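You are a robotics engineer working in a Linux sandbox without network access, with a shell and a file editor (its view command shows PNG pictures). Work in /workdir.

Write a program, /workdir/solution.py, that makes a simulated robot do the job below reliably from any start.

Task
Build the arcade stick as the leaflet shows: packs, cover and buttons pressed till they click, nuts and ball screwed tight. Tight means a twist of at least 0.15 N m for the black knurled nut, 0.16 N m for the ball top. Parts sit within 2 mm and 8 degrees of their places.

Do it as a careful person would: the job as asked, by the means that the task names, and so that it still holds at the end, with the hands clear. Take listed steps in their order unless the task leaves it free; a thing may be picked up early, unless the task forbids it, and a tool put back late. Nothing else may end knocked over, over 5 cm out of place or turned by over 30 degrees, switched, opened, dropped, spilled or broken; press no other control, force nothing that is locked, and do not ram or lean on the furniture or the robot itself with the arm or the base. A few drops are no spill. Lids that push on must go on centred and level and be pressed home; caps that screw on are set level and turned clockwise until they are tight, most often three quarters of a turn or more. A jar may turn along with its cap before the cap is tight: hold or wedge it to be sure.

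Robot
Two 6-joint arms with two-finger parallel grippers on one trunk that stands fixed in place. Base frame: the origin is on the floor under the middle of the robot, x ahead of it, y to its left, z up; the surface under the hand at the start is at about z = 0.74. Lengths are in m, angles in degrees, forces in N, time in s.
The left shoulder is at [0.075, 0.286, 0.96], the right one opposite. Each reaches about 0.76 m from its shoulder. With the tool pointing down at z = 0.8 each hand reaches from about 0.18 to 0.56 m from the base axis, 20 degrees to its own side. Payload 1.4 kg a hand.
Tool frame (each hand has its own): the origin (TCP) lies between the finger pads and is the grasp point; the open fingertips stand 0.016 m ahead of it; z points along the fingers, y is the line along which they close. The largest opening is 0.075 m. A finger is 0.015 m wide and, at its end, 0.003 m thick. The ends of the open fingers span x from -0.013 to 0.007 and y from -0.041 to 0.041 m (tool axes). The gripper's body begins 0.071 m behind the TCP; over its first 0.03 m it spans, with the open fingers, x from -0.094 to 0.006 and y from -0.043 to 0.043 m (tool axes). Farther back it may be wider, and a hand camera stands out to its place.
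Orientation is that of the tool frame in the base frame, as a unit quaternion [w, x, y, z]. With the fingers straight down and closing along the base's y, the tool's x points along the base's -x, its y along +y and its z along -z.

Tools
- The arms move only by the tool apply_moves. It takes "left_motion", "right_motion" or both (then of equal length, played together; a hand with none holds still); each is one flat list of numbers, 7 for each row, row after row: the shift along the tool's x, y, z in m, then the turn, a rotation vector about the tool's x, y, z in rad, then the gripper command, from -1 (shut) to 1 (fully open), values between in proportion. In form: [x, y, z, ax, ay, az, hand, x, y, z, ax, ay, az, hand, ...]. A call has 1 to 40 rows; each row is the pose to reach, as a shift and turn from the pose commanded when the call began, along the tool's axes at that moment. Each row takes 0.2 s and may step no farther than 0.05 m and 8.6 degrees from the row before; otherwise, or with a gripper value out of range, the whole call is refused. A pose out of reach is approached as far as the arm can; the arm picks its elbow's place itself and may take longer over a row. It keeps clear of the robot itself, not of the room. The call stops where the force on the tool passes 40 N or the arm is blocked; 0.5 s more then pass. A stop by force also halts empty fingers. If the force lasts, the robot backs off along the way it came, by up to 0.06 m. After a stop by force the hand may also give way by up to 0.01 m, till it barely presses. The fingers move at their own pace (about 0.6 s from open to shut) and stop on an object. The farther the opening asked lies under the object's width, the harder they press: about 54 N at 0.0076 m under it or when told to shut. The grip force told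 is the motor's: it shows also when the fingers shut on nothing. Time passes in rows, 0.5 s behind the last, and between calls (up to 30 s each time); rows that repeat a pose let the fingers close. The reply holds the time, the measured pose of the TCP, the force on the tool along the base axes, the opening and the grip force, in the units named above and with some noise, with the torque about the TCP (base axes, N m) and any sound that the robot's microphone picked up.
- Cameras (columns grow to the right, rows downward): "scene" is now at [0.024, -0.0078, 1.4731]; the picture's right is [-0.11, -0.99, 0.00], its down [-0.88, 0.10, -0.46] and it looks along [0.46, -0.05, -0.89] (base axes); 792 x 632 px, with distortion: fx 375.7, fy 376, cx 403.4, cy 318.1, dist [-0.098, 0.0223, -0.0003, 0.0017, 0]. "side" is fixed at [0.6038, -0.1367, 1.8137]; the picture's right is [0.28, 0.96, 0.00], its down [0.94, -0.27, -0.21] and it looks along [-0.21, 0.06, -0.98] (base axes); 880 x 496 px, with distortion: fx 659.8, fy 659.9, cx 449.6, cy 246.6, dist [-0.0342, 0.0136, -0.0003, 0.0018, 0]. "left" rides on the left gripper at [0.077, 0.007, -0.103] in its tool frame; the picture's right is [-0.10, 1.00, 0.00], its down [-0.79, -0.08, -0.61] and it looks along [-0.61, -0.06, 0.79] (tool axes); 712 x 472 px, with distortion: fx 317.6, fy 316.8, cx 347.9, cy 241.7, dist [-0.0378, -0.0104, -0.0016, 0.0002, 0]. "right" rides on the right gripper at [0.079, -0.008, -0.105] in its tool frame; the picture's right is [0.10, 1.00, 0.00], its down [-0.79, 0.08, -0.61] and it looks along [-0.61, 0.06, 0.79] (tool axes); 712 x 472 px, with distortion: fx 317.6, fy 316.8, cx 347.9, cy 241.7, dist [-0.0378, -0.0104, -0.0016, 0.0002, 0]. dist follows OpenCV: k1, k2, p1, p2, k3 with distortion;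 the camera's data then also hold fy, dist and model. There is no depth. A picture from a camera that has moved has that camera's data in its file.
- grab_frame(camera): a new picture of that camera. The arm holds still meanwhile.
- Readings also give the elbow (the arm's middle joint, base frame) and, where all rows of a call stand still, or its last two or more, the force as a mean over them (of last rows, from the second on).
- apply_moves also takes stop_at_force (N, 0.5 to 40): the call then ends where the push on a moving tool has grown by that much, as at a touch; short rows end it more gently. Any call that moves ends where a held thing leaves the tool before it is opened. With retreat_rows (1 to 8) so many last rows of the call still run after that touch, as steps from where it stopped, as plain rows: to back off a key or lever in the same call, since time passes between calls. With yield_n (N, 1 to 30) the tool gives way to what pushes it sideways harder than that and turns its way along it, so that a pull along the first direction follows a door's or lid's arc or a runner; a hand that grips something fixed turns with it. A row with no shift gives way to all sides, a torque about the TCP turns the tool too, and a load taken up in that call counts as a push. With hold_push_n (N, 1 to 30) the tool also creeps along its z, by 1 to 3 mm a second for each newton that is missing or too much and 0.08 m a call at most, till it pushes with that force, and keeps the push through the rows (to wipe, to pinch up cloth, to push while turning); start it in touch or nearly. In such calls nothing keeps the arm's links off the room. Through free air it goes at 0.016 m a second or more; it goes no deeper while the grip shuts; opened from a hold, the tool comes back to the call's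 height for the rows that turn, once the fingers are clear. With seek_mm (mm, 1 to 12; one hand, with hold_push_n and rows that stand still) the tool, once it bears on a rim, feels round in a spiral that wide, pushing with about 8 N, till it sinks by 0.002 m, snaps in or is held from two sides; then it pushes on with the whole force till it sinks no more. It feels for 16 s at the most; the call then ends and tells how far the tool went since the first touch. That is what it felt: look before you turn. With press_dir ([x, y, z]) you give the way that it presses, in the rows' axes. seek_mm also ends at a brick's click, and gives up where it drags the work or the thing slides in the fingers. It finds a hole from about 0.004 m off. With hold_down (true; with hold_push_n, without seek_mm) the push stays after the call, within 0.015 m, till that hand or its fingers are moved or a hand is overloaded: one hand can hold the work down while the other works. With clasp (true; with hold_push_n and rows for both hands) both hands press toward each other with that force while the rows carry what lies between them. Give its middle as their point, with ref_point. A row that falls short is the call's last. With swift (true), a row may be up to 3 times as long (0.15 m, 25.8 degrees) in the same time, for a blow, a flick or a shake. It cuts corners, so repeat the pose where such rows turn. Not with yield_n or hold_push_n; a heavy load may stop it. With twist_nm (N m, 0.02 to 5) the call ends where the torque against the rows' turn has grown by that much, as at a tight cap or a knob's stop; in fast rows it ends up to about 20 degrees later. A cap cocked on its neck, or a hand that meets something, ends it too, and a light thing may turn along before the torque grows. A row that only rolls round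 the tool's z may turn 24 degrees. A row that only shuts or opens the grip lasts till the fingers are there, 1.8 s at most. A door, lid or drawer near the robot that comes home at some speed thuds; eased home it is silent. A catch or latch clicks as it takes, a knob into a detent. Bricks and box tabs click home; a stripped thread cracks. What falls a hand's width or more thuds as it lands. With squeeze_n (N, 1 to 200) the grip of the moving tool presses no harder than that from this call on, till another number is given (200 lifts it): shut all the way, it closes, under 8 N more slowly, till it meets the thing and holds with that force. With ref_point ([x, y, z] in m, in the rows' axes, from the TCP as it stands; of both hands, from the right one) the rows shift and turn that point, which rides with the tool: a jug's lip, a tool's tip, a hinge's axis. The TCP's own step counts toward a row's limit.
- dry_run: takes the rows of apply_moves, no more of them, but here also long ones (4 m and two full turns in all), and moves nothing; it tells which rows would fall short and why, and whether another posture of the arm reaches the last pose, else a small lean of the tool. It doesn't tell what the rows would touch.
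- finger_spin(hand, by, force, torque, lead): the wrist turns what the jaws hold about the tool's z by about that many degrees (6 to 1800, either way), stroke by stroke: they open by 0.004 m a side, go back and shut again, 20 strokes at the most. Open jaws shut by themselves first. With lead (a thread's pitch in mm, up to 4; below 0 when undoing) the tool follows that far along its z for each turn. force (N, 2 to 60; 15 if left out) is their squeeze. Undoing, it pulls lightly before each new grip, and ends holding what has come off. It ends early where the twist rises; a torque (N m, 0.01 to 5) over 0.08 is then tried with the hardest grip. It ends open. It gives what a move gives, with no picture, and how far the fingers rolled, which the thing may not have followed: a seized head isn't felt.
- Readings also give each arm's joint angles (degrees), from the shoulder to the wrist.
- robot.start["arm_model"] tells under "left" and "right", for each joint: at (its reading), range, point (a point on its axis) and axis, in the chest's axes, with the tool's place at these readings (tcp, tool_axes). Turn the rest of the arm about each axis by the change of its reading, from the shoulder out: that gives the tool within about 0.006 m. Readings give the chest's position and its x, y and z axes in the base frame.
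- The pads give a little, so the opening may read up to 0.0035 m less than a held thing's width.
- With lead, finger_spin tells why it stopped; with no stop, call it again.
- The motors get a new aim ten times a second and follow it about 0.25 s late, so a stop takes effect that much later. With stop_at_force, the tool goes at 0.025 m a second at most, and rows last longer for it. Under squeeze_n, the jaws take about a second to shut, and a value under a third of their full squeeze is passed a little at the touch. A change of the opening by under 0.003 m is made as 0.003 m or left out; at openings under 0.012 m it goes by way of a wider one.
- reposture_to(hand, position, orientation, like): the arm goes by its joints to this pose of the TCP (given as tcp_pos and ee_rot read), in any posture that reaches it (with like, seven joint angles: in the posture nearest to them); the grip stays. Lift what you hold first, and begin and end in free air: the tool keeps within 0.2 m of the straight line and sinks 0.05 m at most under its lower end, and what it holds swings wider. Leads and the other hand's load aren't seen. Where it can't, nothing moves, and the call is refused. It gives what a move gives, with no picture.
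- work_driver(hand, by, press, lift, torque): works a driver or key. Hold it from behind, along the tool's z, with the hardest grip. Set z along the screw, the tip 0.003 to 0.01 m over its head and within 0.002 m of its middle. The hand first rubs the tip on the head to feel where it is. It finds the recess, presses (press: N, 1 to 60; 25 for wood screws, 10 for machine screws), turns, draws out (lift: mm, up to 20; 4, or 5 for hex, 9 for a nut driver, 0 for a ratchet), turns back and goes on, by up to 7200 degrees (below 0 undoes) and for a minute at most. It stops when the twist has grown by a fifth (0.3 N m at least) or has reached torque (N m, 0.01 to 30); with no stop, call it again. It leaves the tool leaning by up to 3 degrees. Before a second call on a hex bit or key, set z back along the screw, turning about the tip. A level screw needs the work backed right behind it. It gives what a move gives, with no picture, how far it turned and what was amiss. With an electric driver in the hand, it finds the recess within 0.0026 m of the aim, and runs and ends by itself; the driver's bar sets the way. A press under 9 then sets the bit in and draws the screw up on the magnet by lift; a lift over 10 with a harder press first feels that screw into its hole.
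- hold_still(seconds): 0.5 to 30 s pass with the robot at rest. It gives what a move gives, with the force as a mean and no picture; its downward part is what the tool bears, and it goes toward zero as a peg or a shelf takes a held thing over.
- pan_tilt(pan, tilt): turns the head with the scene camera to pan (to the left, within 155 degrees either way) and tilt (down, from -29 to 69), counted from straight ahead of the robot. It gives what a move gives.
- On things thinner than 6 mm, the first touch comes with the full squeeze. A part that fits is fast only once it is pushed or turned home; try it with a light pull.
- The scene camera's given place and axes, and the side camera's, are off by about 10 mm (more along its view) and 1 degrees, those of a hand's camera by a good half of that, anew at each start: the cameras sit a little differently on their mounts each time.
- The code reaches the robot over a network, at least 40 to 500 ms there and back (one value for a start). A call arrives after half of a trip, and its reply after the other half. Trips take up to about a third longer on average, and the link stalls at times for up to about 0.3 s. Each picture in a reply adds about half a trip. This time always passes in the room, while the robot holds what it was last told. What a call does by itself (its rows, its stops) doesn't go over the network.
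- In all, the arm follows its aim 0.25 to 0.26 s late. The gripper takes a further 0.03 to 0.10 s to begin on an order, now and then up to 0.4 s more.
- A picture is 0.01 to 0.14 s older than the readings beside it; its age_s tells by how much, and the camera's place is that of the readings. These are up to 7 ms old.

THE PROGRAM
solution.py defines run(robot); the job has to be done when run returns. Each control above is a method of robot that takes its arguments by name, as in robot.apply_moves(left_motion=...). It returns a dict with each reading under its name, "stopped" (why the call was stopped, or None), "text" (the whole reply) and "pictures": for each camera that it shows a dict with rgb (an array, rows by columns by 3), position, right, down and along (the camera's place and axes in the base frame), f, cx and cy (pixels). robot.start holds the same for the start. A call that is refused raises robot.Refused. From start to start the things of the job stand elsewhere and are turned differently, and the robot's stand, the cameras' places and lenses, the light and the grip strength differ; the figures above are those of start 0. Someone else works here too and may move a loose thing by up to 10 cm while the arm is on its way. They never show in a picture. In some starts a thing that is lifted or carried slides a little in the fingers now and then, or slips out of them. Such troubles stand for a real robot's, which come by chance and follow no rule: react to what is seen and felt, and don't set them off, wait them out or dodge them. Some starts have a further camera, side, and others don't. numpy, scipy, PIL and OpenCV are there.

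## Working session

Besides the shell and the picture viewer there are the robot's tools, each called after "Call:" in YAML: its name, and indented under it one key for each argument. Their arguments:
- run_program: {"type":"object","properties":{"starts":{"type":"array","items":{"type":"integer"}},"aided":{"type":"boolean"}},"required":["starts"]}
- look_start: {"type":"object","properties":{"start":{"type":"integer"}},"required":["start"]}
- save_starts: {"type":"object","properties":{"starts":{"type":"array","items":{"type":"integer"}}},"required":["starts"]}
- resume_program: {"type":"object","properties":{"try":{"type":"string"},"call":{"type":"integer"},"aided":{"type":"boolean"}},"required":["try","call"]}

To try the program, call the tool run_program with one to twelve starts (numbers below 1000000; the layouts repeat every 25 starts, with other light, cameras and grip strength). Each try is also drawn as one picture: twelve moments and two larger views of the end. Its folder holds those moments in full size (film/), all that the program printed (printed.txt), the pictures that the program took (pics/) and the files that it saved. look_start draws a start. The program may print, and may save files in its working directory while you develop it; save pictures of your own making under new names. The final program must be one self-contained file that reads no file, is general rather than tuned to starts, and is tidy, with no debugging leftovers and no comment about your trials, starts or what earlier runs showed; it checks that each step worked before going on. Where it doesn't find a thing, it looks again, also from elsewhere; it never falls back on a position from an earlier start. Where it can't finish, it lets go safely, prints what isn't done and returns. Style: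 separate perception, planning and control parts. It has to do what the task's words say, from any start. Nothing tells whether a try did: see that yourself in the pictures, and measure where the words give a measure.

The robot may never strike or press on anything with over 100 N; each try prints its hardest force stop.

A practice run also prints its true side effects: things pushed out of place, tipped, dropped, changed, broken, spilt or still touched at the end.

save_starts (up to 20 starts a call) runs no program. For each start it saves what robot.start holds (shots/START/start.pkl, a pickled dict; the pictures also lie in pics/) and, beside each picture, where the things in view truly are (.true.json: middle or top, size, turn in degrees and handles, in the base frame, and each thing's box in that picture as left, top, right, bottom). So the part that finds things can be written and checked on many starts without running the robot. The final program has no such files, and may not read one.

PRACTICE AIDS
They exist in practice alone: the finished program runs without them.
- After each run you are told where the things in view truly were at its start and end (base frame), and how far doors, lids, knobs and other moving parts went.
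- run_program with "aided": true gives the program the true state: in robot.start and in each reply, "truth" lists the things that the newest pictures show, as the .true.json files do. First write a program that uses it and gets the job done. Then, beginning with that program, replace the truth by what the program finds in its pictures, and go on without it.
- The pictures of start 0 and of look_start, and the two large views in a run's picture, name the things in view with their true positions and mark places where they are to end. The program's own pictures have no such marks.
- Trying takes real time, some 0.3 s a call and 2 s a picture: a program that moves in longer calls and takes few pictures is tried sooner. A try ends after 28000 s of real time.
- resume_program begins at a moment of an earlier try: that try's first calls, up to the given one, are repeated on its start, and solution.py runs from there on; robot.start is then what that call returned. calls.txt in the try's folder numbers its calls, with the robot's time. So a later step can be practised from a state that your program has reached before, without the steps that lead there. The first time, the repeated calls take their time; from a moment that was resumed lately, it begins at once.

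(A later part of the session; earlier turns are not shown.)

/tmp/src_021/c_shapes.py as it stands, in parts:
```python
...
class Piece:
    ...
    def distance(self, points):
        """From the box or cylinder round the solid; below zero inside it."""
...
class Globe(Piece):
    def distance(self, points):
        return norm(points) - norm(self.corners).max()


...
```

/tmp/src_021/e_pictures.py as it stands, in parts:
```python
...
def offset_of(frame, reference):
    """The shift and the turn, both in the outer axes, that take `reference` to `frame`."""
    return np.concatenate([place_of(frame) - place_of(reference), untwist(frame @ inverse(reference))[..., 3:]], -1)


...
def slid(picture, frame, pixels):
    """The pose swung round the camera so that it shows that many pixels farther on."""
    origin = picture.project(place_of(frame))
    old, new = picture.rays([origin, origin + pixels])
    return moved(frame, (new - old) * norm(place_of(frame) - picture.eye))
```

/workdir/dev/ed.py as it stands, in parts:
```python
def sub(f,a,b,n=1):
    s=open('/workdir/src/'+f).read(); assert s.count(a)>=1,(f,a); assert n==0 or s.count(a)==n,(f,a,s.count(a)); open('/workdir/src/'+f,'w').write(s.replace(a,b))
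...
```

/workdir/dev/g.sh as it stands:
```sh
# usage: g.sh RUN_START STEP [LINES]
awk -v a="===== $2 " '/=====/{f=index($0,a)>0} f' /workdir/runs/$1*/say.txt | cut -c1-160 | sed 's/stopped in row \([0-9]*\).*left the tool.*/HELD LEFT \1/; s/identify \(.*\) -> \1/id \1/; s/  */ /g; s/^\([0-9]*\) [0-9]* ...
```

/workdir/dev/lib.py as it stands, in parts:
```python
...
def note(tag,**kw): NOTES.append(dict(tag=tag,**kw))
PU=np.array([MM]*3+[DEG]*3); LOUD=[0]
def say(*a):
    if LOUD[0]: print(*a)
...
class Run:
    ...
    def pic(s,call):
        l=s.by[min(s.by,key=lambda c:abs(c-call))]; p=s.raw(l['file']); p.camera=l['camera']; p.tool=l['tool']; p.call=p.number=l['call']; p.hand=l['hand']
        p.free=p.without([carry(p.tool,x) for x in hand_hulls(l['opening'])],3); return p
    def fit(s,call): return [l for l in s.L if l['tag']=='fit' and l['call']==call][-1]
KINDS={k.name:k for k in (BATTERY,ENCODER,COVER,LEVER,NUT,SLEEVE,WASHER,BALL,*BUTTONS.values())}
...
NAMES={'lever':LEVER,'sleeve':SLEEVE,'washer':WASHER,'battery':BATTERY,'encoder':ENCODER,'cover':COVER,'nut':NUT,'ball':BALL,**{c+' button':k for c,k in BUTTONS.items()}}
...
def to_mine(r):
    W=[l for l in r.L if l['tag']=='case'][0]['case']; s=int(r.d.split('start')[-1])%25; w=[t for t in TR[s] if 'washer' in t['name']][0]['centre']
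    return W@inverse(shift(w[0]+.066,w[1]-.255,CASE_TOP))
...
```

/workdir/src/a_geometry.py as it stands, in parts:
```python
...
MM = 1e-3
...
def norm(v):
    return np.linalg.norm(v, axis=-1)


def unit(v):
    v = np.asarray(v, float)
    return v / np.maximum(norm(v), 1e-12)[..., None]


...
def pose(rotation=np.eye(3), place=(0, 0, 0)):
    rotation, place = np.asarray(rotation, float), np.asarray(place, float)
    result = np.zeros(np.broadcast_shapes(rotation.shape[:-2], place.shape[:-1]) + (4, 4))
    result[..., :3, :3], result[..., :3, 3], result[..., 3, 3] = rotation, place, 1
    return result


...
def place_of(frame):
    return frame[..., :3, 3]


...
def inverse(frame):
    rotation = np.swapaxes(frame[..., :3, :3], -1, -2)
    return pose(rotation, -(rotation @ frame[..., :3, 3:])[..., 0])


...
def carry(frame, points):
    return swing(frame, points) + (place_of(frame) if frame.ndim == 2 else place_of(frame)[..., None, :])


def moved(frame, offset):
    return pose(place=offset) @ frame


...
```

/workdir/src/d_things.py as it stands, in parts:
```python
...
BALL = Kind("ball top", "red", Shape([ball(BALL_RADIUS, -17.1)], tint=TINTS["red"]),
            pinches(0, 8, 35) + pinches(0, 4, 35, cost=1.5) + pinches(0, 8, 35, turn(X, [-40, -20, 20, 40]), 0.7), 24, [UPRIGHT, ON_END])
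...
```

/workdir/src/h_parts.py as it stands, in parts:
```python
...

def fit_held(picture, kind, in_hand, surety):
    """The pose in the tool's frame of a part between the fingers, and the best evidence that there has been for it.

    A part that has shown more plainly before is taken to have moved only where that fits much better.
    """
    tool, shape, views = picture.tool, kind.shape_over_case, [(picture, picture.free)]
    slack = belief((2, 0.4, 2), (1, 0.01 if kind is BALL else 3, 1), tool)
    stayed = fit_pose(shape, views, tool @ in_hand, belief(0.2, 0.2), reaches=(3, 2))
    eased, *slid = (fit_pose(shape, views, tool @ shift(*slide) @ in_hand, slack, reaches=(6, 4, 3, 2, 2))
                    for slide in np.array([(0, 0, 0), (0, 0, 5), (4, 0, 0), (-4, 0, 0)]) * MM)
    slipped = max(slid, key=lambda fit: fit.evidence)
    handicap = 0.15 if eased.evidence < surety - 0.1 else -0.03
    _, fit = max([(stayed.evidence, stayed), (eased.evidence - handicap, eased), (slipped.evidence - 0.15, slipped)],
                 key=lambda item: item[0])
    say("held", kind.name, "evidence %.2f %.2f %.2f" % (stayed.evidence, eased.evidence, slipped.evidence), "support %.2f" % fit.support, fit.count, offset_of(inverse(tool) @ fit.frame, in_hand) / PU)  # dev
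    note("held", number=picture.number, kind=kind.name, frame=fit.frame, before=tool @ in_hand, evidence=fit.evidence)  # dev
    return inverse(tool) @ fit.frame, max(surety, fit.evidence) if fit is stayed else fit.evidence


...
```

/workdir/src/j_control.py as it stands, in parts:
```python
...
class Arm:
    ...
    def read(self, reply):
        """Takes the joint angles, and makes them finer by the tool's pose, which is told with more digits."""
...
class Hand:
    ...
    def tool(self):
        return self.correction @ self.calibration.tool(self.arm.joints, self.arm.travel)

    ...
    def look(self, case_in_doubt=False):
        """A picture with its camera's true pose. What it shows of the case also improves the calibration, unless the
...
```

```bash
cd /workdir; bash dev/g.sh 022_start396 0 45 | cut -c1-200; bash dev/g.sh 022_start396 1 25 | cut -c1-200; grep -h "pull 10.46\|pull 18.1" -B8 -A3 runs/022_start387/say.txt | cut -c1-170
```

```text
31 ===== 0 battery pack cpu 6
34 id battery pack views 1 rivals 0 score 1.64 tilt 15 slant 39 [-5.62 -1.21 5.57] [585.83 342.32 754.57]
36 id battery pack views 2 rivals 0 score 1.66 tilt 16 slant 18 [-0.19 0.71 0.49] [585.64 343.03 755.06]
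36 id encoder views 1 rivals 0 score 1.73 tilt 1 slant 34 [-2.8 2.25 -0.24] [494.36 315.92 756.76]
36 take battery pack left cost 10.3 lean 36 width 0.028 rough False
39 id battery pack views 3 rivals 0 score 1.21 tilt 16 slant 55 [ 1.08 -2.01 1.32] [586.72 341.02 756.37]
40 at grasp [ 1.01 1.94 2.15 0.02 -0.45 -0.18]
42 at grasp [ 3.3 0.81 4.46 0.15 -0.87 -0.18]
44 at grasp [ 2.97 0.92 3.97 0.14 -0.8 -0.07]
46 gripped 0.0268 49.4 0.028
48 held battery pack evidence 0.66 0.81 0.55 support 0.57 66 [-0.16 0.17 -0.21 0.14 -0.64 0.57]
48 set down [339.15 65.86 779.18] cost 8.8 lean 22 tilt 0
55 id battery pack views 1 rivals 0 score 1.55 tilt 1 slant 32 [-1.49 2.23 -0.78] [339.5 69.5 757.03]
55 id red button views 1 rivals 0 score 1.73 tilt 1 slant 41 [-1.55 0.13 0.04] [361.03 11.2 762.54]
55 identify red button -> ball top views 1 rivals 0 score 1.62 tilt 2 slant 43 [-1.17 -0.05 2.52] [362.05 133.53 765.02]
55 bore False -0.00 shown 994 turned 0 tilt 2 [ 1.23 0.65 -1.12]
55 id knurled nut views 1 rivals 0 score 1.42 tilt 1 slant 41 [ 1.04 -0.49 -0. ] [328.29 -37.7 755. ]
58 id battery pack views 2 rivals 0 score 1.64 tilt 0 slant 31 [ 0.04 -0.69 -0.53] [339.55 68.81 756.49]
59 take battery pack left cost 2.4 lean 26 width 0.048 rough False
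62 id battery pack views 3 rivals 0 score 1.17 tilt 1 slant 46 [-0.43 0.59 0.44] [339.12 69.4 756.94]
63 at grasp [ 0.49 0.08 -0.03 -0.03 -0.15 -0.04]
64 gripped 0.0 38.8 0.048
65 MISHAP the fingers missed the battery pack 
67 ===== 0 battery pack cpu 19
72 id battery pack views 1 rivals 1 score 0.75 tilt 90 slant 26 [20.66 16.74 4.87] [359.78 86.15 761.81]
75 id battery pack views 2 rivals 0 score 1.47 tilt 1 slant 28 [-3.23 8.82 -4.95] [356.55 94.97 756.86]
75 take battery pack left cost 2.4 lean 26 width 0.048 rough False
78 id battery pack views 3 rivals 0 score 1.37 tilt 0 slant 45 [-0.12 -0.07 0.22] [356.42 94.9 757.08]
79 at grasp [ 0.42 0.53 -0.36 0.05 0.03 -0.19]
80 gripped 0.0467 49.7 0.048
82 held battery pack evidence 0.72 0.81 0.79 support 0.56 67 [-0.63 0.15 0.67 0.08 -0.38 0.07]
82 hover cost 0.9 lean 26
85 held battery pack evidence 0.84 0.86 0.82 support 0.62 67 [ 0.07 0.04 -0.13 -0.02 0.48 -0.03]
86 lowered to 2.0 [-0.26 -0.61 6.07 -0.2 -0.2 -0.03] [-1.2, 1.1, 0.5]
87 push 12 [-1.32 0.59 -4.67 0.12 0.44 0. ] [0.2, 0.8, 7.8]
88 >> apply_moves None heard: snap
88 push 17 [ -2.01 1.54 -10.78 0.31 0.73 0. ] [1.6, -0.6, 14.2]
91 done battery pack fast True
91 ===== 1 encoder cpu 24
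93 id encoder views 1 rivals 0 score 1.73 tilt 0 slant 25 [ 1.85 -2.81 0.22] [496.2 313.11 756.98]
95 id encoder views 2 rivals 0 score 1.85 tilt 0 slant 35 [-0.56 2.02 0.36] [495.64 315.12 757.35]
95 id knurled nut views 1 rivals 0 score 1.39 tilt 3 slant 44 [-5.6 -1.03 7.32] [439.16 337.16 754.32]
95 take encoder left cost 11.5 lean 0 width 0.028 rough False
98 id encoder views 3 rivals 0 score 1.54 tilt 1 slant 28 [-0.01 -0.81 0.67] [495.63 314.31 758.02]
98 id dust washer views 1 rivals 0 score 0.89 tilt 0 slant 43 [4.11 0.68 0.3 ] [427.27 220.71 758. ]
99 at grasp [-0.42 -0.52 0.43 -0. -0.03 -0.16]
100 gripped 0.027 49.9 0.028
102 held encoder evidence 0.76 0.86 0.85 support 0.54 64 [-0.59 0.09 0.22 0.11 -0.19 -0.12]
102 set down [341.06 65.9 777.15] cost 11.5 lean 0 tilt 0
109 id encoder views 1 rivals 0 score 1.51 tilt 1 slant 26 [-0.57 0.08 -0.09] [341.65 65.44 757.06]
112 id encoder views 2 rivals 0 score 1.72 tilt 0 slant 31 [-0.03 -0.47 -0.37] [341.62 64.97 756.69]
113 take encoder left cost 5.5 lean 30 width 0.042 rough False
116 id encoder views 3 rivals 0 score 1.18 tilt 1 slant 49 [-0.24 0.43 0.45] [341.38 65.4 757.14]
117 at grasp [-0.13 -2.13 -0.43 -0.24 0.03 -0.41]
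118 gripped 0.0407 49.6 0.042
120 held encoder evidence 0.50 0.68 0.71 support 0.46 61 [-0.78 0.2 0.57 -0.06 0.03 0.18]
120 hover cost 3.7 lean 30
123 held encoder evidence 0.77 0.85 0.83 support 0.60 62 [-0.38 -0. 0.65 0.02 0.64 -0.22]
124 lowered to 2.0 [ 0.65 0.66 5.34 0.25 -0.24 -0.01] [2.2, -2.0, 2.6]
125 push 12 [-0.92 1.16 -5.04 0.13 0.35 -0.01] [2.1, -1.7, 10.0]
126 >> apply_moves None heard: snap
126 push 17 [ -2.41 1.92 -10.75 0.43 0.91 -0.14] [-1.8, 0.9, 14.8]
129 done encoder fast True
144 271s take knurled nut left cost 5.1 lean 11 width 0.022 rough False
147 274s identify knurled nut -> knurled nut views 2 rivals 0 score 0.90 tilt 50 slant 25 [ 0.85 -1.2   3.05] [336.43  95.9  752.37]
148 281s at grasp [-0.87  0.15  0.15 -0.11 -0.09 -0.03]
149 282s gripped 0.0209 53.5 0.022
151 284s held knurled nut evidence 0.13 0.62 0.62 support 0.49 59 [ 0.73  0.13  0.45  0.12 -1.41 -0.12]
151 284s hover cost 2.6 lean 44
154 289s held knurled nut evidence 0.86 0.90 0.48 support 0.63 59 [-0.09 -0.02  0.24  0.16 -0.42 -0.15]
155 295s lowered to 2.0 [ 3.77 -3.77  8.48 -0.63 -1.09 -0.1 ] [0.5, 0.1, 1.4]
157 300s pull 10.462910960879368 [-4.3, -0.1, 0.3]
158 301s hover cost 2.5 lean 43
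161 306s held knurled nut evidence 0.99 1.01 0.45 support 0.70 59 [-0.18  0.06  0.23  0.14 -0.12 -0.14]
162 311s lowered to 2.0 [ 3.88 -3.67  9.11 -0.62 -1.34 -0.29] [0.9, -0.1, 4.0]
164 316s pull 18.121172540427445 [0.2, 0.3, -2.4]
165 318s hover cost 2.5 lean 43
168 323s held knurled nut evidence 1.06 1.07 0.49 support 0.74 59 [ 0.02 -0.01  0.09  0.13  0.   -0.12]
169 328s lowered to 2.0 [-1.2   0.28  6.95 -0.01  0.3   0.09] [-0.4, 0.2, 3.7]
```

```bash
cd /workdir; grep -h -o "heard: .*" runs/02[12]*/say.txt | sort | uniq -c; grep -H "heard:.*\(thud\|crack\|clat\|knock\)" runs/02[12]*/say.txt | cut -c1-150; cat dev/logonly.py; for s in 386 389 390 396; do awk '/ screw /{printf "\n%s: ", FILENAME} / stroke /{printf "%d%s ", $4, ($5=="True"?"":"!")}' runs/022_start$s/say.txt; done
```

```text
    334 heard: snap
_seated=Builder.is_seated
def is_seated(s,part,*a):
    ok=_seated(s,part,*a); say('SEATED' if ok else 'NOT SEATED',part.kind.name); tell(part); return ok
Builder.is_seated=is_seated
ATTEMPTS=5
CAP=2400

runs/022_start386/say.txt: 165 165 165 165 165 165 165 165 165 165 165 165 90! 5! 
runs/022_start386/say.txt: 170 170 170 170 170 170 170 170 170 170 170 170 105! 20! 
runs/022_start386/say.txt: 165 165 165 165 165 165 165 165 165 165 165 165 60! 5! 
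runs/022_start389/say.txt: 45 45 45 45 45 45 45 45 45 45 45 45 45 45 45 45 45 45 45 45 45 45 45 45 45 45 45 45 45 45 45 45 45 45 45 45 45 45 45 45 45 45 45 45 45 45 45 45 10! 10! 
runs/022_start389/say.txt: 170 170 170 170 170 170 170 170 170 170 170 170 45! 15! 
runs/022_start389/say.txt: 130 130 130 130 130 130 130 130 130 130 130 130 130 130 130 130 15! 5! 
runs/022_start390/say.txt: 165 165 165 165 165 165 165 165 165 165 165 165 20! 5! 
runs/022_start390/say.txt: 165 165 165 165 165 165 165 165 165 165 165 165 150! 15! 
runs/022_start390/say.txt: 165 165 165 165 165 165 165 165 165 165 165 165 135! 10! 
runs/022_start396/say.txt: 145 145 145 145 145 145 145 145 145 145 145 145 145 145 95! 5! 
runs/022_start396/say.txt: 165 165 165 165 165 165 165 165 165 165 165 165 150! 5! 
runs/022_start396/say.txt: 170 170 170 170 170 170 170 170 170 170 170 170 15! 5! 
```

```bash
cd /workdir; cp -r src /tmp/src_022; cat > /tmp/e1.py <<'EOF'
exec(open('dev/ed.py').read())
sub('h_parts.py','''def fit_held(picture, kind, in_hand, surety):
''','''def at_like_distance(eye, frame, before):
    """A small part's size in a picture tells little of its distance. That is mostly kept, unless the part has plainly slid."""
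    sight, move = unit(place_of(before) - eye), place_of(frame) - place_of(before)
    along = sight * (move @ sight)
    return moved(frame, -along * np.interp(norm(move - along), (2 * MM, 4 * MM), (0.75, 0)))


def fit_held(picture, kind, in_hand, surety):
''')
sub('h_parts.py','''    say("held", kind.name, "evidence %.2f %.2f %.2f" % (stayed.evidence, eased.evidence, slipped.evidence), "support %.2f" % fit.support, fit.count, offset_of(inverse(tool) @ fit.frame, in_hand) / PU)  # dev
    note("held", number=picture.number, kind=kind.name, frame=fit.frame, before=tool @ in_hand, evidence=fit.evidence)  # dev
    return inverse(tool) @ fit.frame, max''','''    frame = at_like_distance(picture.eye, fit.frame, tool @ in_hand) if kind.is_round else fit.frame
    say("held", kind.name, "evidence %.2f %.2f %.2f" % (stayed.evidence, eased.evidence, slipped.evidence), "support %.2f" % fit.support, fit.count, offset_of(inverse(tool) @ frame, in_hand) / PU)  # dev
    note("held", number=picture.number, kind=kind.name, frame=frame, before=tool @ in_hand, evidence=fit.evidence)  # dev
    return inverse(tool) @ frame, max''')
EOF
python3 /tmp/e1.py
cat > /tmp/t19.py <<'EOF'
exec(open('dev/lib.py').read())
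from collections import defaultdict
rows=defaultdict(list); big=[]
for d in sorted(glob.glob('runs/018_*')+glob.glob('runs/02[12]_*'))[int(sys.argv[1])::int(sys.argv[2])]:
    try: r=Run(d)
    except Exception: continue
    M=to_mine(r); mine=None
    for l in r.L:
        if l['tag']=='fit': mine=None
        if l['tag']=='held':
            c=l['call']; T=r.truths.get(c) or []; look=r.by[c]; tool=look['tool']; k=KINDS[l['kind']]
            if not k.is_round: continue
            first=mine is None
            if first: mine=inverse(tool)@l['before']; sure=0.
            if k is BALL: mine=pose((inverse(tool)@l['before'])[:3,:3],place_of(mine))
            mine,sure=fit_held(r.pic(c),k,mine,sure)
            b=[carry(M,np.array(t['centre'])) for t in T if any(s in t['name'] for s,kk in NAMES.items() if kk is k)]
            b=[t for t in b if norm(t-place_of(l['frame']))<.015]
            if b and not first and tool[2,3]>.8:
                t=b[0]-np.array([0,0,.0005])*(k is BALL); eo=(place_of(l['frame'])-t)/MM; en=(place_of(tool@mine)-t)/MM
                rows['button' if 'button' in k.name else k.name].append([norm(eo[:2]),abs(eo[2]),norm(en[:2]),abs(en[2])])
                if norm(en)>norm(eo)+1: big.append((d[-3:],c,k.name,eo,en))
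for k,X in rows.items():
    X=np.array(X); print('%-14s'%k,len(X),'rms',np.sqrt((X**2).mean(0)),'q90',np.quantile(X,.9,axis=0),'max',X.max(0))
for b in big: print(*b)
EOF
time bash dev/p2.sh /tmp/t19.py
```

```text
knurled nut    39 rms [1.2  0.84 0.98 0.58] q90 [2.06 1.27 1.58 1.05] max [2.43 2.52 2.19 1.4 ]
shaft sleeve   18 rms [1.7  0.71 1.48 0.74] q90 [1.82 1.2  0.95 1.23] max [5.56 1.95 5.64 1.83]
dust washer    19 rms [1.71 0.83 1.67 0.81] q90 [1.11 1.15 1.12 1.32] max [6.75 2.27 6.58 1.98]
ball top       24 rms [1.47 1.23 1.02 0.72] q90 [2.23 2.27 1.62 1.11] max [3.25 2.8  2.78 2.18]
button         128 rms [1.23 1.12 1.09 0.73] q90 [1.81 1.52 1.66 1.19] max [4.61 4.78 4.77 2.31]
knurled nut    37 rms [1.1  0.72 1.09 0.66] q90 [1.8  1.18 1.97 1.04] max [2.36 1.88 2.64 1.59]
shaft sleeve   19 rms [0.91 0.97 0.86 0.9 ] q90 [1.55 1.47 1.48 1.23] max [1.8  2.64 1.58 2.45]
dust washer    19 rms [0.87 0.62 0.98 0.86] q90 [1.25 0.94 1.41 1.34] max [1.55 1.35 1.54 1.69]
ball top       25 rms [1.57 1.19 0.91 0.55] q90 [2.51 1.83 1.42 0.78] max [3.4  3.29 2.2  1.19]
button         132 rms [1.11 1.03 0.9  0.65] q90 [1.76 1.48 1.34 1.05] max [2.74 3.99 2.12 1.61]
real	0m23.757s
user	0m42.274s
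sys	0m2.601s
```

```bash
cd /workdir; cat src/a_geometry.py src/b_arm.py src/c_shapes.py; cat dev/build.py
```

```text
"""Builds the arcade stick that the leaflet shows.

The file has five parts: geometry and models, perception, planning, control, and the job itself.
Lengths are in metres and angles in degrees. A pose is a 4 x 4 matrix; most helpers take stacks of them.
"""
import copy
import itertools
from collections import Counter
from contextlib import suppress
from dataclasses import dataclass, field, replace

import cv2
import numpy as np
from scipy.optimize import linear_sum_assignment
from scipy.spatial.transform import Rotation

cv2.setNumThreads(1)

# ======================================================================================================================
# Geometry
# ======================================================================================================================

MM = 1e-3
DEG = np.pi / 180
X, Y, Z = np.eye(3)


def norm(v):
    return np.linalg.norm(v, axis=-1)


def unit(v):
    v = np.asarray(v, float)
    return v / np.maximum(norm(v), 1e-12)[..., None]


def dot(a, b):
    return (a * b).sum(-1)


def angle_between(a, b):
    return np.arccos(np.clip(dot(unit(a), unit(b)), -1, 1)) / DEG


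def pose(rotation=np.eye(3), place=(0, 0, 0)):
    rotation, place = np.asarray(rotation, float), np.asarray(place, float)
    result = np.zeros(np.broadcast_shapes(rotation.shape[:-2], place.shape[:-1]) + (4, 4))
    result[..., :3, :3], result[..., :3, 3], result[..., 3, 3] = rotation, place, 1
    return result


def shift(x=0.0, y=0.0, z=0.0):
    return pose(place=np.stack(np.broadcast_arrays(x, y, z), -1))


def rotation_of(vector):
    vector = np.array(vector, float)
    return Rotation.from_rotvec(vector.reshape(-1, 3)).as_matrix().reshape(vector.shape[:-1] + (3, 3))


def turn(axis, degrees):
    return pose(rotation_of(np.asarray(degrees, float)[..., None] * DEG * axis))


def twist(step):
    """The pose of a shift and a rotation vector."""
    step = np.asarray(step, float)
    return pose(rotation_of(step[..., 3:]), step[..., :3])


def untwist(frame):
    vector = Rotation.from_matrix(frame[..., :3, :3].reshape(-1, 3, 3)).as_rotvec()
    return np.concatenate([place_of(frame), vector.reshape(frame.shape[:-2] + (3,))], -1)


def place_of(frame):
    return frame[..., :3, 3]


def axis_of(frame, index=2):
    return frame[..., :3, index]


def inverse(frame):
    rotation = np.swapaxes(frame[..., :3, :3], -1, -2)
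    return pose(rotation, -(rotation @ frame[..., :3, 3:])[..., 0])


def swing(frame, vectors):
    return np.asarray(vectors, float) @ np.swapaxes(frame[..., :3, :3], -1, -2)


def carry(frame, points):
    return swing(frame, points) + (place_of(frame) if frame.ndim == 2 else place_of(frame)[..., None, :])


def moved(frame, offset):
    return pose(place=offset) @ frame


def about(point, rotation):
    return pose(place=point) @ rotation @ pose(place=-np.asarray(point))


def swing_onto(start, end):
    """The shortest turn that takes one direction to another."""
    normal = np.cross(start, end)
    normal = np.where(norm(normal)[..., None] < 1e-9, np.cross(start, [0.48, 0.6, 0.64]), normal)
    return turn(unit(normal), angle_between(start, end))


def between(first, second, shares):
    step = untwist(inverse(first) @ second)
    return first @ twist(np.multiply.outer(shares, step))


def gap(first, second):
    """Distance and angle between two poses."""
    step = untwist(inverse(first) @ second)
    return norm(step[..., :3]), norm(step[..., 3:]) / DEG


def grid(*ranges):
    return np.stack(np.meshgrid(*ranges, indexing="ij"), -1).reshape(-1, len(ranges))


def products(first, second):
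    return (first.reshape(-1, 1, 4, 4) @ second.reshape(1, -1, 4, 4)).reshape(-1, 4, 4)


def circle(count):
    angles = np.arange(count) * 2 * np.pi / count
    return np.stack([np.cos(angles), np.sin(angles)], -1)


def spread_directions(count):
    """Directions that cover a sphere evenly, from straight down to straight up."""
    heights, angles = np.linspace(-1, 1, count), np.arange(count) * np.pi * (3 - np.sqrt(5))
    return np.c_[np.sqrt(1 - heights ** 2)[:, None] * np.c_[np.cos(angles), np.sin(angles)], heights]


# ======================================================================================================================
# Model of the arms
# ======================================================================================================================

SIDES = {"left": 1.0, "right": -1.0}
JOINT_LIMITS = np.array([[-148, 173], [-88, 118], [2, 175], [-88, 88], [2, 178], [-118, 118]], float)
UPPER_ARM, FOREARM, FOREARM_BEND, WRIST, HAND, FINGER_BEND = 0.264, 0.245, 0.06, 0.074, 0.1663, 0.044
SHOULDER_ARM = 0.02
FULL_OPENING = 0.075
POINTING_DOWN = turn(Y, 180)
LINK_MASSES = np.array([1.2, 1.0, 0.45, 0.35, 0.7])


def shoulder_of(hand):
    return np.array([0.06, 0.3 * SIDES[hand], 0.96])


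def tool_pose(place, yaw, pitch=0.0):
    """The fingers point down, leaning away from the hand's camera by `pitch`."""
    return pose(place=place) @ turn(Z, yaw) @ turn(Y, -np.asarray(pitch, float)) @ POINTING_DOWN


def chain(hand, joints):
    """The tool's pose, and a point on each joint's axis and its direction."""
    side, q = SIDES[hand], np.moveaxis(np.asarray(joints, float), -1, 0)
    links = [(shoulder_of(hand), -side * Z, q[0]), (SHOULDER_ARM * X, Y, q[1]), (UPPER_ARM * Z, Y, q[2] - 90),
             (FOREARM * X + FOREARM_BEND * Z, Y, q[3]), (WRIST * X, side * Z, q[4] - 90), (HAND / 2 * X, -side * X, q[5])]
    frame, points, axes = np.eye(4), [], []
    for offset, axis, angle in links:
        frame = frame @ pose(place=offset) @ turn(axis, angle)
        points.append(place_of(frame))
        axes.append(frame[..., :3, :3] @ axis)
    tool = frame @ shift(HAND / 2) @ turn(Y, 90) @ shift(FINGER_BEND)
    return tool, np.stack(points, -2), np.stack(axes, -2)


def solve_joints(hand, tool):
    """The joint angles that give a pose of the tool; NaN where it is too far away."""
    side, along, across = SIDES[hand], axis_of(tool), axis_of(tool, 0)
    wrist = place_of(tool) - HAND * along - FINGER_BEND * across - shoulder_of(hand)
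    heading = np.arctan2(wrist[..., 1], wrist[..., 0])
    outward = np.stack([np.cos(heading), np.sin(heading), 0 * heading], -1)
    sideways = np.cross(Z, outward)
    yaw = np.arcsin(np.clip(dot(along, sideways), -1, 1))
    pitch = np.arctan2(-along[..., 2], dot(along, outward))
    pitch = np.where(pitch < -np.pi / 2, pitch + 2 * np.pi, pitch)
    out, up = dot(wrist, outward) - SHOULDER_ARM - WRIST * np.cos(pitch), wrist[..., 2] + WRIST * np.sin(pitch)
    forearm = np.hypot(FOREARM, FOREARM_BEND)
    cosine = (out ** 2 + up ** 2 - UPPER_ARM ** 2 - forearm ** 2) / (2 * UPPER_ARM * forearm)
    bend = np.arccos(np.where(abs(cosine) <= 1, cosine, np.nan))
    shoulder = np.arctan2(out, up) - np.arctan2(forearm * np.sin(bend), UPPER_ARM + forearm * np.cos(bend))
    elbow = bend + np.arctan2(FOREARM_BEND, FOREARM)
    unrolled = -np.sin(pitch)[..., None] * outward - np.cos(pitch)[..., None] * Z
    roll = np.arctan2(dot(np.cross(unrolled, across), along), dot(unrolled, across))
    return np.stack([-side * heading, shoulder, elbow, pitch - shoulder - elbow + np.pi / 2,
                     np.pi / 2 + side * yaw, -side * roll], -1) / DEG


def jacobian(hand, joints):
    """Shift and turn of the tool (rows) for a radian of each joint (columns)."""
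    tool, points, axes = chain(hand, joints)
    return np.swapaxes(np.concatenate([np.cross(axes, place_of(tool)[..., None, :] - points), axes], -1), -1, -2)


def gravity_torques(hand, joints):
    tool, points, axes = chain(hand, joints)
    gripper = place_of(tool @ shift(-0.03, 0, -0.095))
    centres = np.stack([points[..., 1:3, :].mean(-2), points[..., 2:4, :].mean(-2), points[..., 4, :],
                        points[..., 5, :], gripper], -2)
    moments = np.cross(centres[..., None, :, :] - points[..., None, :], -9.81 * LINK_MASSES[:, None] * Z)
    borne = np.arange(1, 6) >= np.arange(6)[:, None]
    return (dot(moments, axes[..., None, :]) * borne).sum(-1)


# ======================================================================================================================
# Shapes
# ======================================================================================================================

BRIGHT = np.ones(3) / 3
SMOOTH, CREASE, MARK = range(3)
EDGE = np.dtype([("point", float, 3), ("tangent", float, 3), ("outward", float, 3), ("faces", float, (2, 3)),
                 ("tint", float, 3), ("sort", int), ("piece", int)])


def edge_samples(starts, ends, spacing, **fields):
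    """Points along straight edges, each with the fields of its edge."""
    starts, ends = np.reshape(starts, (-1, 3)), np.reshape(ends, (-1, 3))
    counts = np.maximum(1, np.round(norm(ends - starts) / spacing)).astype(int)
    edges = np.zeros(len(starts), EDGE)
    edges["point"], edges["tangent"], edges["piece"] = starts, ends - starts, -1
    for name, value in fields.items():
        edges[name] = value
    edges = np.repeat(edges, counts)
    edges["point"] += edges["tangent"] * np.concatenate([(np.arange(n) + 0.5) / n for n in counts])[:, None]
    edges["tangent"] = unit(edges["tangent"])
    return edges


def rectangle(half_x, half_y):
    return np.array([[1, 1], [-1, 1], [-1, -1], [1, -1]]) * [half_x, half_y]


def level(outline, z):
    return np.c_[outline, np.full(len(outline), z)] * MM


def mark(outline, z, tint, facing=1, spacing=3):
    """The border of a hole or label (mm) on a level face. `tint` weighs the colours that are stronger inside it."""
    starts = level(outline, z)
    ends = np.roll(starts, -1, 0)
    return edge_samples(starts, ends, spacing * MM, outward=unit(np.cross(ends - starts, Z)), faces=facing * Z,
                        tint=tint, sort=MARK)


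class Piece:
    """A convex solid, given as level outlines from the bottom up."""

    def __init__(self, rings, is_round):
        self.rings, self.is_round = np.array(rings), is_round
        self.corners = self.rings.reshape(-1, 3)
        self.following = np.roll(self.rings, -1, 1)
        self.walls = unit(np.cross((self.following - self.rings)[:-1], np.diff(self.rings, axis=0)))
        self.normals = np.vstack([self.walls.reshape(-1, 3), Z, -Z])
        self.offsets = (self.corners @ self.normals.T).max(0)
        self.middle = (self.corners.max(0) + self.corners.min(0)) / 2
        self.half = np.ptp(self.corners, axis=0) / 2

    def edges(self, spacing):
        cap = np.broadcast_to(Z, self.walls[:1].shape)
        tiers = np.concatenate([-cap, self.walls, cap])
        starts = np.concatenate([self.rings, self.rings[:-1]])
        ends = np.concatenate([self.following, self.rings[1:]])
        faces = np.concatenate([np.stack([tiers[:-1], tiers[1:]], -2),
                                np.stack([np.roll(self.walls, 1, 1), self.walls], -2)]).reshape(-1, 2, 3)
        sort = np.where(angle_between(faces[:, 0], faces[:, 1]) > 50, CREASE, SMOOTH)
        return edge_samples(starts, ends, spacing, faces=faces, outward=unit(faces.sum(1)), sort=sort)

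    def crossing(self, eyes, points):
        """Whether each line of sight meets the solid, and at what share of the way to its point."""
        rate = (points - eyes) @ self.normals.T
        share = (self.offsets - 0.1 * MM - eyes @ self.normals.T) / np.where(abs(rate) < 1e-9, 1e-9, rate)
        enters, leaves = np.where(rate < 0, share, -np.inf).max(-1), np.where(rate > 0, share, np.inf).min(-1)
        return enters < leaves, enters

    def distance(self, points):
        """From the box or cylinder round the solid; below zero inside it."""
        points = abs(points - self.middle)
        if self.is_round:
            beyond = np.stack([np.hypot(points[..., 0], points[..., 1]), points[..., 2]], -1) - self.half[1:]
        else:
            beyond = points - self.half
        return norm(np.maximum(beyond, 0)) + np.minimum(beyond.max(-1), 0)


class Globe(Piece):
    def distance(self, points):
        return norm(points) - norm(self.corners).max()


def lathe(*profile, sort=Piece):
    """A turned piece, from pairs of radius and height in mm."""
    return sort([level(circle(32) * radius, z) for radius, z in profile], True)


def ball(radius, foot):
    angles = np.linspace(np.arccos(-foot / radius), 174 * DEG, 14)
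    return lathe(*zip(radius * np.sin(angles), -radius * np.cos(angles)), sort=Globe)


def rod(radius, bottom, top):
    return lathe((radius, bottom), (radius, top))


def block(length, width, bottom, top, at=(0, 0)):
    return Piece([level(rectangle(length / 2, width / 2) + at, z) for z in (bottom, top)], False)


class Shape:
    """Convex pieces and marks, with the edges that a camera can see of them."""

    def __init__(self, pieces, marks=(), tint=(0, 0, 0), spacing=3):
        self.pieces, self.tint = list(pieces), np.array(tint, float)
        edges = [piece.edges(spacing * MM) for piece in self.pieces]
        for index, own in enumerate(edges):
            own["piece"] = index
        self.edges = np.concatenate(edges + list(marks))
        self.corners = np.vstack([piece.corners for piece in self.pieces] or [self.edges["point"]])
        self.radius = norm(self.corners).max()

    def untinted(self):
        shape = copy.copy(self)
        shape.tint = np.zeros(3)
        return shape

    def seen_from(self, eye):
        """The edges in view. Those of the outline take the shape's tint."""
        facing = dot(self.edges["faces"], (eye - self.edges["point"])[:, None]) > 0
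        facing |= ~self.edges["faces"].any(-1)
        outline = facing[:, 0] != facing[:, 1]
        chosen = outline | (facing[:, 0] & (self.edges["sort"] != SMOOTH))
        edges, outline = self.edges[chosen], outline[chosen]
        hidden = np.zeros(len(edges), bool)
        for index, piece in enumerate(self.pieces if len(self.pieces) > 1 else ()):
            meets, share = piece.crossing(eye, edges["point"])
            meets &= edges["piece"] != index
            hidden |= meets & (share < 0.999)
            outline &= ~meets
        edges["tint"][outline] = self.tint
        edges["sort"][outline] = MARK
        return edges[~hidden]

    def distance(self, points):
        return np.min([piece.distance(points) for piece in self.pieces], 0)

    def depth(self, frame):
        """How far the shape reaches below its origin when it is turned like `frame`."""
        return -(frame[..., 2, :3] @ self.corners.T).min(-1)


import glob,sys
# usage: build.py [final | extra files...]
src=''.join(open(f).read() for f in sorted(glob.glob('/workdir/src/[a-z]_*.py')))
if sys.argv[1:]==['final']:
    src=''.join(l for l in src.splitlines(True) if not l.rstrip().endswith('# dev'))
else:
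    src+='\n'+open('/workdir/dev/devhead.py').read()+''.join('\n'+open(f).read() for f in sys.argv[1:])
open('/workdir/solution.py','w').write(src.rstrip()+'\n'); compile(src,'solution.py','exec'); print(len(src.splitlines()),'lines')
```

```bash
cd /workdir; cat src/e_pictures.py src/f_calibration.py
```

```text
# ======================================================================================================================
# Perception: pictures and edge fitting
# ======================================================================================================================

LINEAR_LIGHT = ((np.arange(256) / 255.0) ** 2.2).astype(np.float32)
DARK_NOISE = 0.004
CLEAR_EDGE = 0.035


def sample(image, pixels, mode=cv2.INTER_LINEAR, border=cv2.BORDER_REPLICATE):
    pixels = np.asarray(pixels, np.float32)
    flat = pixels.reshape(-1, pixels.shape[-2], 2) if pixels.ndim > 2 else pixels[None]
    if not flat.size:
        return np.zeros(pixels.shape[:-1] + image.shape[2:], image.dtype)
    return cv2.remap(image, flat, None, mode, borderMode=border).reshape(pixels.shape[:-1] + image.shape[2:])


class Picture:
    """One picture, the pose of its camera, and which of its pixels show the scene unhindered."""

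    def __init__(self, data):
        self.rgb = np.ascontiguousarray(data["rgb"], np.uint8)
        axes = np.array([data["right"], data["down"], data["along"]]).T
        self.told = pose(Rotation.from_matrix(axes).as_matrix(), data["position"])
        self.camera = self.told
        self.focal = np.array([data["f"], data.get("fy", data["f"])])
        self.centre = np.array([data["cx"], data["cy"]])
        self.lens = np.array(data.get("dist", np.zeros(5)), float)
        self.light = cv2.GaussianBlur(LINEAR_LIGHT[self.rgb], (0, 0), 0.7)
        self.free = np.zeros(self.rgb.shape[:2], np.uint8)
        self.free[4:-4, 4:-4] = 1

    @property
    def eye(self):
        return place_of(self.camera)

    def project(self, points):
        local = (points - self.eye) @ self.camera[:3, :3]
        flat = np.clip(local[..., :2] / np.maximum(local[..., 2:], 1e-3), -20, 20)
        x, y = np.clip(flat[..., 0], -1.6, 1.6), np.clip(flat[..., 1], -1.6, 1.6)
        square = np.minimum(x * x + y * y, 2.6)
        k1, k2, p1, p2 = self.lens[:4]
        skew = np.stack([2 * p1 * x * y + p2 * (square + 2 * x * x), p1 * (square + 2 * y * y) + 2 * p2 * x * y], -1)
        return (flat * (1 + k1 * square + k2 * square ** 2)[..., None] + skew) * self.focal + self.centre

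    def rays(self, pixels):
        matrix = np.array([[self.focal[0], 0, self.centre[0]], [0, self.focal[1], self.centre[1]], [0, 0, 1]])
        flat = cv2.undistortPointsIter(np.array(pixels, float).reshape(-1, 1, 2), matrix, self.lens, None, None,
                                       (cv2.TERM_CRITERIA_COUNT, 20, 0))[:, 0]
        return unit(swing(self.camera, np.c_[flat, np.ones(len(flat))]))

    def on_level(self, pixels, z):
        rays = self.rays(pixels)
        return self.eye + rays * ((z - self.eye[2]) / np.minimum(rays[:, 2], -0.02))[:, None]

    def pixel_size(self, point):
        return norm(point - self.eye) / self.focal[0]

    def is_free(self, pixels, free=None):
        return sample(self.free if free is None else free, pixels, cv2.INTER_NEAREST, cv2.BORDER_CONSTANT) > 0

    def without(self, hulls, margin=2):
        """The free pixels, less those that the given convex pieces cover."""
        free = self.free.copy()
        for hull in hulls:
            hull = hull[(hull - self.eye) @ axis_of(self.camera) > 0.005]
            if len(hull) > 2:
                outline = cv2.convexHull(np.round(self.project(hull)).astype(np.int32))
                cv2.fillConvexPoly(free, outline, 0)
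                cv2.polylines(free, [outline], True, 0, 2 * margin)
        return free

    def edge_lines(self, shape, frame):
        """The shape's edges in view, their points, their pixels and the outward direction across each."""
        edges = shape.seen_from(carry(inverse(frame), self.eye))
        local = edges["point"] + 0.1 * MM * np.stack([0 * edges["point"], edges["tangent"], edges["outward"]])
        points = carry(frame, local)
        pixels, along, outward = self.project(points)
        across = unit(along - pixels)[:, ::-1] * [1, -1]
        across *= np.where(dot(outward - pixels, across) < 0, -1, 1)[:, None]
        return edges, points[0], pixels, across

    def edge_strength(self, edges, pixels, across, steps):
        """The change of colour at each half-pixel step across each edge, and its contrast of the expected sort."""
        steps = np.r_[steps[0] - [1, 0.5], steps, steps[-1] + [0.5, 1]]
        line, along = pixels[:, None] + steps[:, None] * across[:, None], across[:, None, ::-1] * [1, -1]
        profile = (sample(self.light, line - along) + sample(self.light, line) + sample(self.light, line + along)) / 3
        inside, outside = profile[:, :-4], profile[:, 4:]
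        return norm(inside - outside), contrast_of(inside, outside, edges["tint"][:, None])

    def find_edges(self, edges, pixels, across, reach):
        """How far from each predicted pixel the edge lies, and how clear it is, from 0 to 1."""
        steps = np.arange(-reach - 0.5, reach + 0.51, 0.5)
        strength, contrast = self.edge_strength(edges, pixels, across, steps)
        before, middle, after = strength[:, :-2], strength[:, 1:-1], strength[:, 2:]
        contrast = np.where((middle >= before) & (middle > after), np.maximum(contrast[:, 1:-1], 0), 0)
        best = (np.sqrt(contrast) * np.exp(-(steps[1:-1] / reach) ** 2)).argmax(1)
        rows = np.arange(len(best))
        before, middle, after, contrast = (values[rows, best] for values in (before, middle, after, contrast))
        offsets = steps[best + 1] + np.clip(0.25 * (before - after) / np.minimum(before - 2 * middle + after, -1e-9), -0.5, 0.5)
        return offsets, clearness(contrast)


def contrast_of(inside, outside, tints):
    """The contrast in the sense of each tint; without a tint, in either sense of brightness."""
    fall = np.log((inside + DARK_NOISE) / (outside + DARK_NOISE))
    return np.where(tints.any(-1), dot(fall, tints), abs(fall.mean(-1)))


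def clearness(contrast):
    contrast = np.maximum(contrast - CLEAR_EDGE, 0)
    return contrast / (contrast + 2 * CLEAR_EDGE)


@dataclass
class Fit:
    frame: np.ndarray
    information: np.ndarray
    support: float
    count: int
    evidence: float = 0.0


def offset_of(frame, reference):
    """The shift and the turn, both in the outer axes, that take `reference` to `frame`."""
    return np.concatenate([place_of(frame) - place_of(reference), untwist(frame @ inverse(reference))[..., 3:]], -1)


def nudged(frame, step):
    return pose(rotation_of(step[3:]) @ frame[:3, :3], place_of(frame) + step[:3])


def belief(shifts, turns, axes=np.eye(4)):
    """An information matrix from spreads in mm and degrees along the axes of a frame."""
    spreads = np.r_[np.broadcast_to(shifts, 3) * MM, np.broadcast_to(turns, 3) * DEG]
    both = np.kron(np.eye(2), axes[:3, :3])
    return both @ np.diag(spreads ** -2.0) @ both.T


def fit_pose(shape, views, frame, prior, expected=None, reaches=(5, 3, 2, 2)):
    """Pulls a shape onto the edges in `views`, pairs of a picture and its free pixels, against a prior."""
    expected = frame if expected is None else expected
    for reach in reaches:
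        slopes, misses, clears, outer = [], [], [], []
        for picture, free in views:
            edges, points, pixels, across = picture.edge_lines(shape, frame)
            shown = picture.is_free(pixels, free)
            if shown.sum() < 4:
                continue
            edges, points, pixels, across = edges[shown], points[shown], pixels[shown], across[shown]
            offsets, clear = picture.find_edges(edges, pixels, across, reach)
            slope = dot(picture.project(points + 1e-5 * np.eye(3)[:, None]) - pixels, across).T / 1e-5
            slopes.append(np.c_[slope, np.cross(points - place_of(frame), slope)])
            misses.append(offsets)
            clears.append(clear)
            outer.append((edges["sort"] == MARK) & ((edges["piece"] >= 0) | (not shape.pieces)))
        if not slopes:
            return Fit(frame, np.zeros((6, 6)), 0.0, 0)
        slopes, misses, clears, outer = map(np.concatenate, (slopes, misses, clears, outer))
        worth = np.where(outer, 1, 0.6)
        step, strayed = np.zeros(6), offset_of(frame, expected)
        for tolerance in (reach, reach / 2, reach / 4, reach / 4):
            trust = worth * clears / (1 + ((misses - slopes @ step) / tolerance) ** 2) ** 2 / max(1.0, reach / 3) ** 2
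            information = slopes.T @ (slopes * trust[:, None])
            step = np.linalg.solve(information + prior, slopes.T @ (trust * misses) - prior @ strayed)
        frame = nudged(frame, step)
    agreement = clears * np.exp(-0.5 * ((misses - slopes @ step) / 0.7) ** 2)
    evidence = 0.4 + (agreement - np.where(outer, 0.4, 0.2)).sum() / (outer.sum() + 5)
    return Fit(frame, information, worth @ agreement / worth.sum(), len(misses), evidence)


def scrutiny(shape, picture, free, frame):
    """Evidence that is strict enough to rank rival poses: an edge must run the right way, and none counts twice."""
    edges, _, pixels, across = picture.edge_lines(shape, frame)
    outer = (edges["sort"] == MARK) & (edges["piece"] >= 0)
    counted = picture.is_free(pixels, free) & (outer | (norm(pixels[:, None] - pixels[outer]) > 2.8).all(1))
    offsets, clear = picture.find_edges(edges, pixels, across, 2)
    found = pixels + offsets[:, None] * across
    square, askew = (contrast_of(sample(picture.light, found - way), sample(picture.light, found + way), edges["tint"]) ** 2
                     for way in (across, across[:, ::-1] * [1, -1]))
    agreement = clear * np.exp(-0.5 * (offsets / 0.7) ** 2) * (square / (square + askew + 1e-9)) ** 3
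    shown = outer[counted].sum()
    return min(0.4, 0.5 * shown / outer.sum()) + (agreement - np.where(outer, 0.4, 0.2))[counted].sum() / (shown + 5)


def best_shift(shape, picture, free, frame, reach, stride=2.0):
    """Slides the shape's edges over the picture; gives the best score and the pose that goes with it."""
    edges, _, pixels, across = picture.edge_lines(shape, frame)
    every = max(1, len(edges) // 70)
    edges, pixels, across = edges[::every], pixels[::every], across[::every]
    steps = np.arange(-(reach // stride), reach // stride + 1) * stride
    shifts = grid(steps, steps)
    places = pixels + shifts[:, None]
    spread = max(1.0, 0.7 * stride) * across
    inside, outside = sample(picture.light, places - spread), sample(picture.light, places + spread)
    contrast = contrast_of(inside, outside, edges["tint"]) * np.where(edges["tint"].any(1), 1, 0.5)
    shown = picture.is_free(places, free)
    scores = (np.clip(contrast, -0.1, 0.6) * shown).sum(1) / np.maximum(shown.sum(1), 0.5 * len(edges) + 1)
    best = scores.argmax()
    return scores[best], slid(picture, frame, shifts[best])


def slid(picture, frame, pixels):
    """The pose swung round the camera so that it shows that many pixels farther on."""
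    origin = picture.project(place_of(frame))
    old, new = picture.rays([origin, origin + pixels])
    return moved(frame, (new - old) * norm(place_of(frame) - picture.eye))


# ======================================================================================================================
# Perception: the case, and the arms' calibration against it
# ======================================================================================================================

LOOSE_BELIEF = belief(30, 10)
POSE_NOISE = np.diag(np.r_[[0.4 * MM] * 3, [0.08 * DEG] * 3] ** 2)


def local_contrast(image, free):
    def smooth(width):
        return cv2.GaussianBlur(image * free, (0, 0), width) / (cv2.GaussianBlur(free, (0, 0), width) + 1e-4)
    return np.clip(smooth(1) - smooth(5), -0.5, 0.5) * free


def search_case(picture, free, guess, reach, yaws, lifts=(0.0,)):
    """Matches the pattern of the case's holes in a view from above that is made from the picture."""
    cell, half = 2 * MM, np.array([58, 85])
    pattern = np.full(2 * half + 1, 0.4, np.float32)
    for index, outline in enumerate([CASE_RIM] + CASE_HOLES[:-2]):
        cv2.fillConvexPoly(pattern, np.round((outline * MM / cell + half)[:, ::-1] * 16).astype(np.int32),
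                           float(index == 0), shift=4)
    pattern = local_contrast(pattern, np.ones_like(pattern))
    extra = int(reach / cell)
    xs, ys = (np.arange(-n - extra, n + extra + 1) * cell for n in half)
    plane = grid(xs, ys, [0.0]).reshape(len(xs), len(ys), 3)
    grey, found = np.log(picture.light.mean(-1) + 0.02) / 2, []
    for yaw, lift in itertools.product(yaws, lifts):
        frame = guess @ turn(Z, yaw) @ shift(z=lift)
        pixels = picture.project(carry(frame, plane))
        view = local_contrast(sample(grey, pixels), picture.is_free(pixels, free).astype(np.float32))
        scores = cv2.matchTemplate(view, pattern, cv2.TM_CCORR)
        row, column = np.unravel_index(scores.argmax(), scores.shape)
        found.append((scores.max(), frame @ shift((row - extra) * cell, (column - extra) * cell)))
    return max(found, key=lambda item: item[0])[1]


def fit_case(picture, free, guess, reaches=(8, 5, 3, 2, 2)):
    fit = fit_pose(CASE_FACE, [(picture, free)], guess, LOOSE_BELIEF, reaches=reaches)
    return fit if fit.support > 0.55 and fit.count > 70 else None


def standing(case):
    """The pose of the case when it stands level on the mat."""
    return shift(*place_of(case)[:2], CASE_TOP) @ turn(Z, np.arctan2(case[1, 0], case[0, 0]) / DEG)


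def pushed_case(fit, case):
    """The pose to which the case has been pushed according to a fit, or None if it may well be where it was."""
    offset = np.linalg.solve(fit.information + belief((10, 10, 1), (0.25, 0.25, 3)), fit.information @ offset_of(fit.frame, case))
    is_pushed = norm(offset[:2]) > 3 * MM or abs(offset[5]) > 0.7 * DEG
    return standing(nudged(case, offset)) if is_pushed else None


def find_leaflet(picture, bench):
    """The leaflet stands behind the case, a little to either side."""
    def contrast(frame):
        edges, _, pixels, across = picture.edge_lines(LEAFLET_SIDES, frame)
        sides = sample(picture.light, pixels - across), sample(picture.light, pixels + across)
        return np.clip(contrast_of(*sides, edges["tint"]), 0, 1).mean()
    return max(bench @ LEAFLET_POSE @ shift(y=np.arange(-30, 31) * MM), key=contrast)


def camera_from_case(picture, fit, case):
    """The camera's pose that puts the fitted case at its known place, and the covariance of that pose."""
    lever = np.eye(6)
    lever[:3, 3:] = np.cross(np.eye(3), picture.eye - place_of(fit.frame)).T
    covariance = lever @ np.linalg.inv(fit.information + LOOSE_BELIEF) @ lever.T
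    return case @ inverse(fit.frame) @ picture.camera, covariance


def fit_fingers(picture, tool, opening):
    """Where the fingers truly are in the hand's camera; `tool` is where they are told to be."""
    shape, free = finger_outline(opening), picture.free
    starts = [moved(tool, depth * axis_of(picture.camera)) for depth in np.arange(-20, 21, 4) * MM]
    _, frame = max((best_shift(shape, picture, free, start, 28, 1.5) for start in starts), key=lambda item: item[0])
    return fit_pose(shape, [(picture, free)], frame, belief(8, 0.6), pose(tool[:3, :3], place_of(frame)), (4, 3, 2, 2, 2))


class Calibration:
    """Where one arm's fingers and camera truly are for a reading of its joints.

    The terms are the joints' zero errors, their give under load and their play, and small poses of the shoulder,
    the fingers and the camera. They are fitted to all that the hand's camera has seen of the case and the fingers.
    """

    POSE_UNITS = np.array([MM] * 3 + [DEG] * 3)
    EXPECTED = np.r_[np.zeros(6), [0.07, 0.04, 0.08, 0.33, 0.42, 0.3], [-0.14, -0.04, -0.01, -0.03, -0.07, -0.04],
                     -0.8 * DEG * np.eye(6)[4], np.zeros(12)]
    SPREADS = np.r_[[1, 1, 1, 3, 3, 3], [0.02, 0.03, 0.04, 0.12, 0.12, 0.1], [0.02] * 6,
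                    [18, 15, 5, 0.4, 0.5, 0.8] * POSE_UNITS, [1, 1, 1, 0.2, 0.2, 0.2] * POSE_UNITS,
                    [5, 5, 8, 0.5, 0.5, 0.5] * POSE_UNITS]

    def __init__(self, hand, told_mount):
        self.hand, self.told_mount = hand, told_mount
        self.terms = self.EXPECTED.copy()
        self.sightings, self.finger_sightings = [], []

    def footing(self, terms):
        return about(shoulder_of(self.hand), twist(terms[..., 18:24]))

    def mount(self, terms=None):
        return self.told_mount @ twist((self.terms if terms is None else terms)[..., 30:36])

    def tool(self, joints, travel=0.0, terms=None):
        """`travel` tells which way each joint last went, from -1 to 1."""
        terms = self.terms if terms is None else terms
        true = joints + terms[..., :6] + terms[..., 6:12] * gravity_torques(self.hand, joints) + terms[..., 12:18] * travel
        return self.footing(terms) @ chain(self.hand, true)[0] @ twist(terms[..., 24:30])

    def joints(self, tool, exact=True):
        true = solve_joints(self.hand, inverse(self.footing(self.terms)) @ tool @ inverse(twist(self.terms[24:30])))
        joints = true - self.terms[:6]
        return joints - self.terms[6:12] * gravity_torques(self.hand, np.nan_to_num(joints)) if exact else joints

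    def add_fingers(self, picture, fit):
        root = np.linalg.cholesky(fit.information + belief(50, 20)).T
        self.finger_sightings.append((picture.camera, fit.frame, root))
        self.refit()

    def add_camera(self, joints, travel, camera, covariance):
        root = np.linalg.cholesky(np.linalg.inv(covariance + POSE_NOISE)).T
        self.sightings = self.sightings[:24] + self.sightings[24:][-30:] + [(joints, travel, camera, root)]
        self.refit()

    def misfits(self, terms):
        """Groups of whitened misfits, for each row of `terms`."""
        groups = [offset_of(camera @ inverse(self.mount(terms)), fingers) @ root.T
                  for camera, fingers, root in self.finger_sightings]
        groups = np.stack(groups, 1) if groups else np.zeros((len(terms), 0, 6))
        if self.sightings:
            joints, travel, cameras, roots = map(np.array, zip(*self.sightings))
            predicted = self.tool(joints, travel, terms[:, None]) @ self.mount(terms[:, None])
            groups = np.concatenate([groups, (roots @ offset_of(predicted, cameras)[..., None])[..., 0]], 1)
        return groups

    def refit(self):
        probes = np.vstack([np.zeros(36), np.eye(36)]) * 1e-3 * self.SPREADS
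        for rounds in range(8):
            groups = self.misfits(self.terms + probes)
            weights = np.ones(groups.shape[1]) if rounds == 0 else 1 / np.sqrt(1 + dot(groups[0], groups[0]) / 30)
            groups = (groups * weights[:, None]).reshape(len(probes), -1)
            slopes = (groups[1:] - groups[0]) / 1e-3
            step = -np.linalg.solve(slopes @ slopes.T + np.eye(36),
                                    slopes @ groups[0] + (self.terms - self.EXPECTED) / self.SPREADS)
            self.terms = self.terms + step * self.SPREADS
            if rounds and abs(step).max() < 0.02:
                break
```

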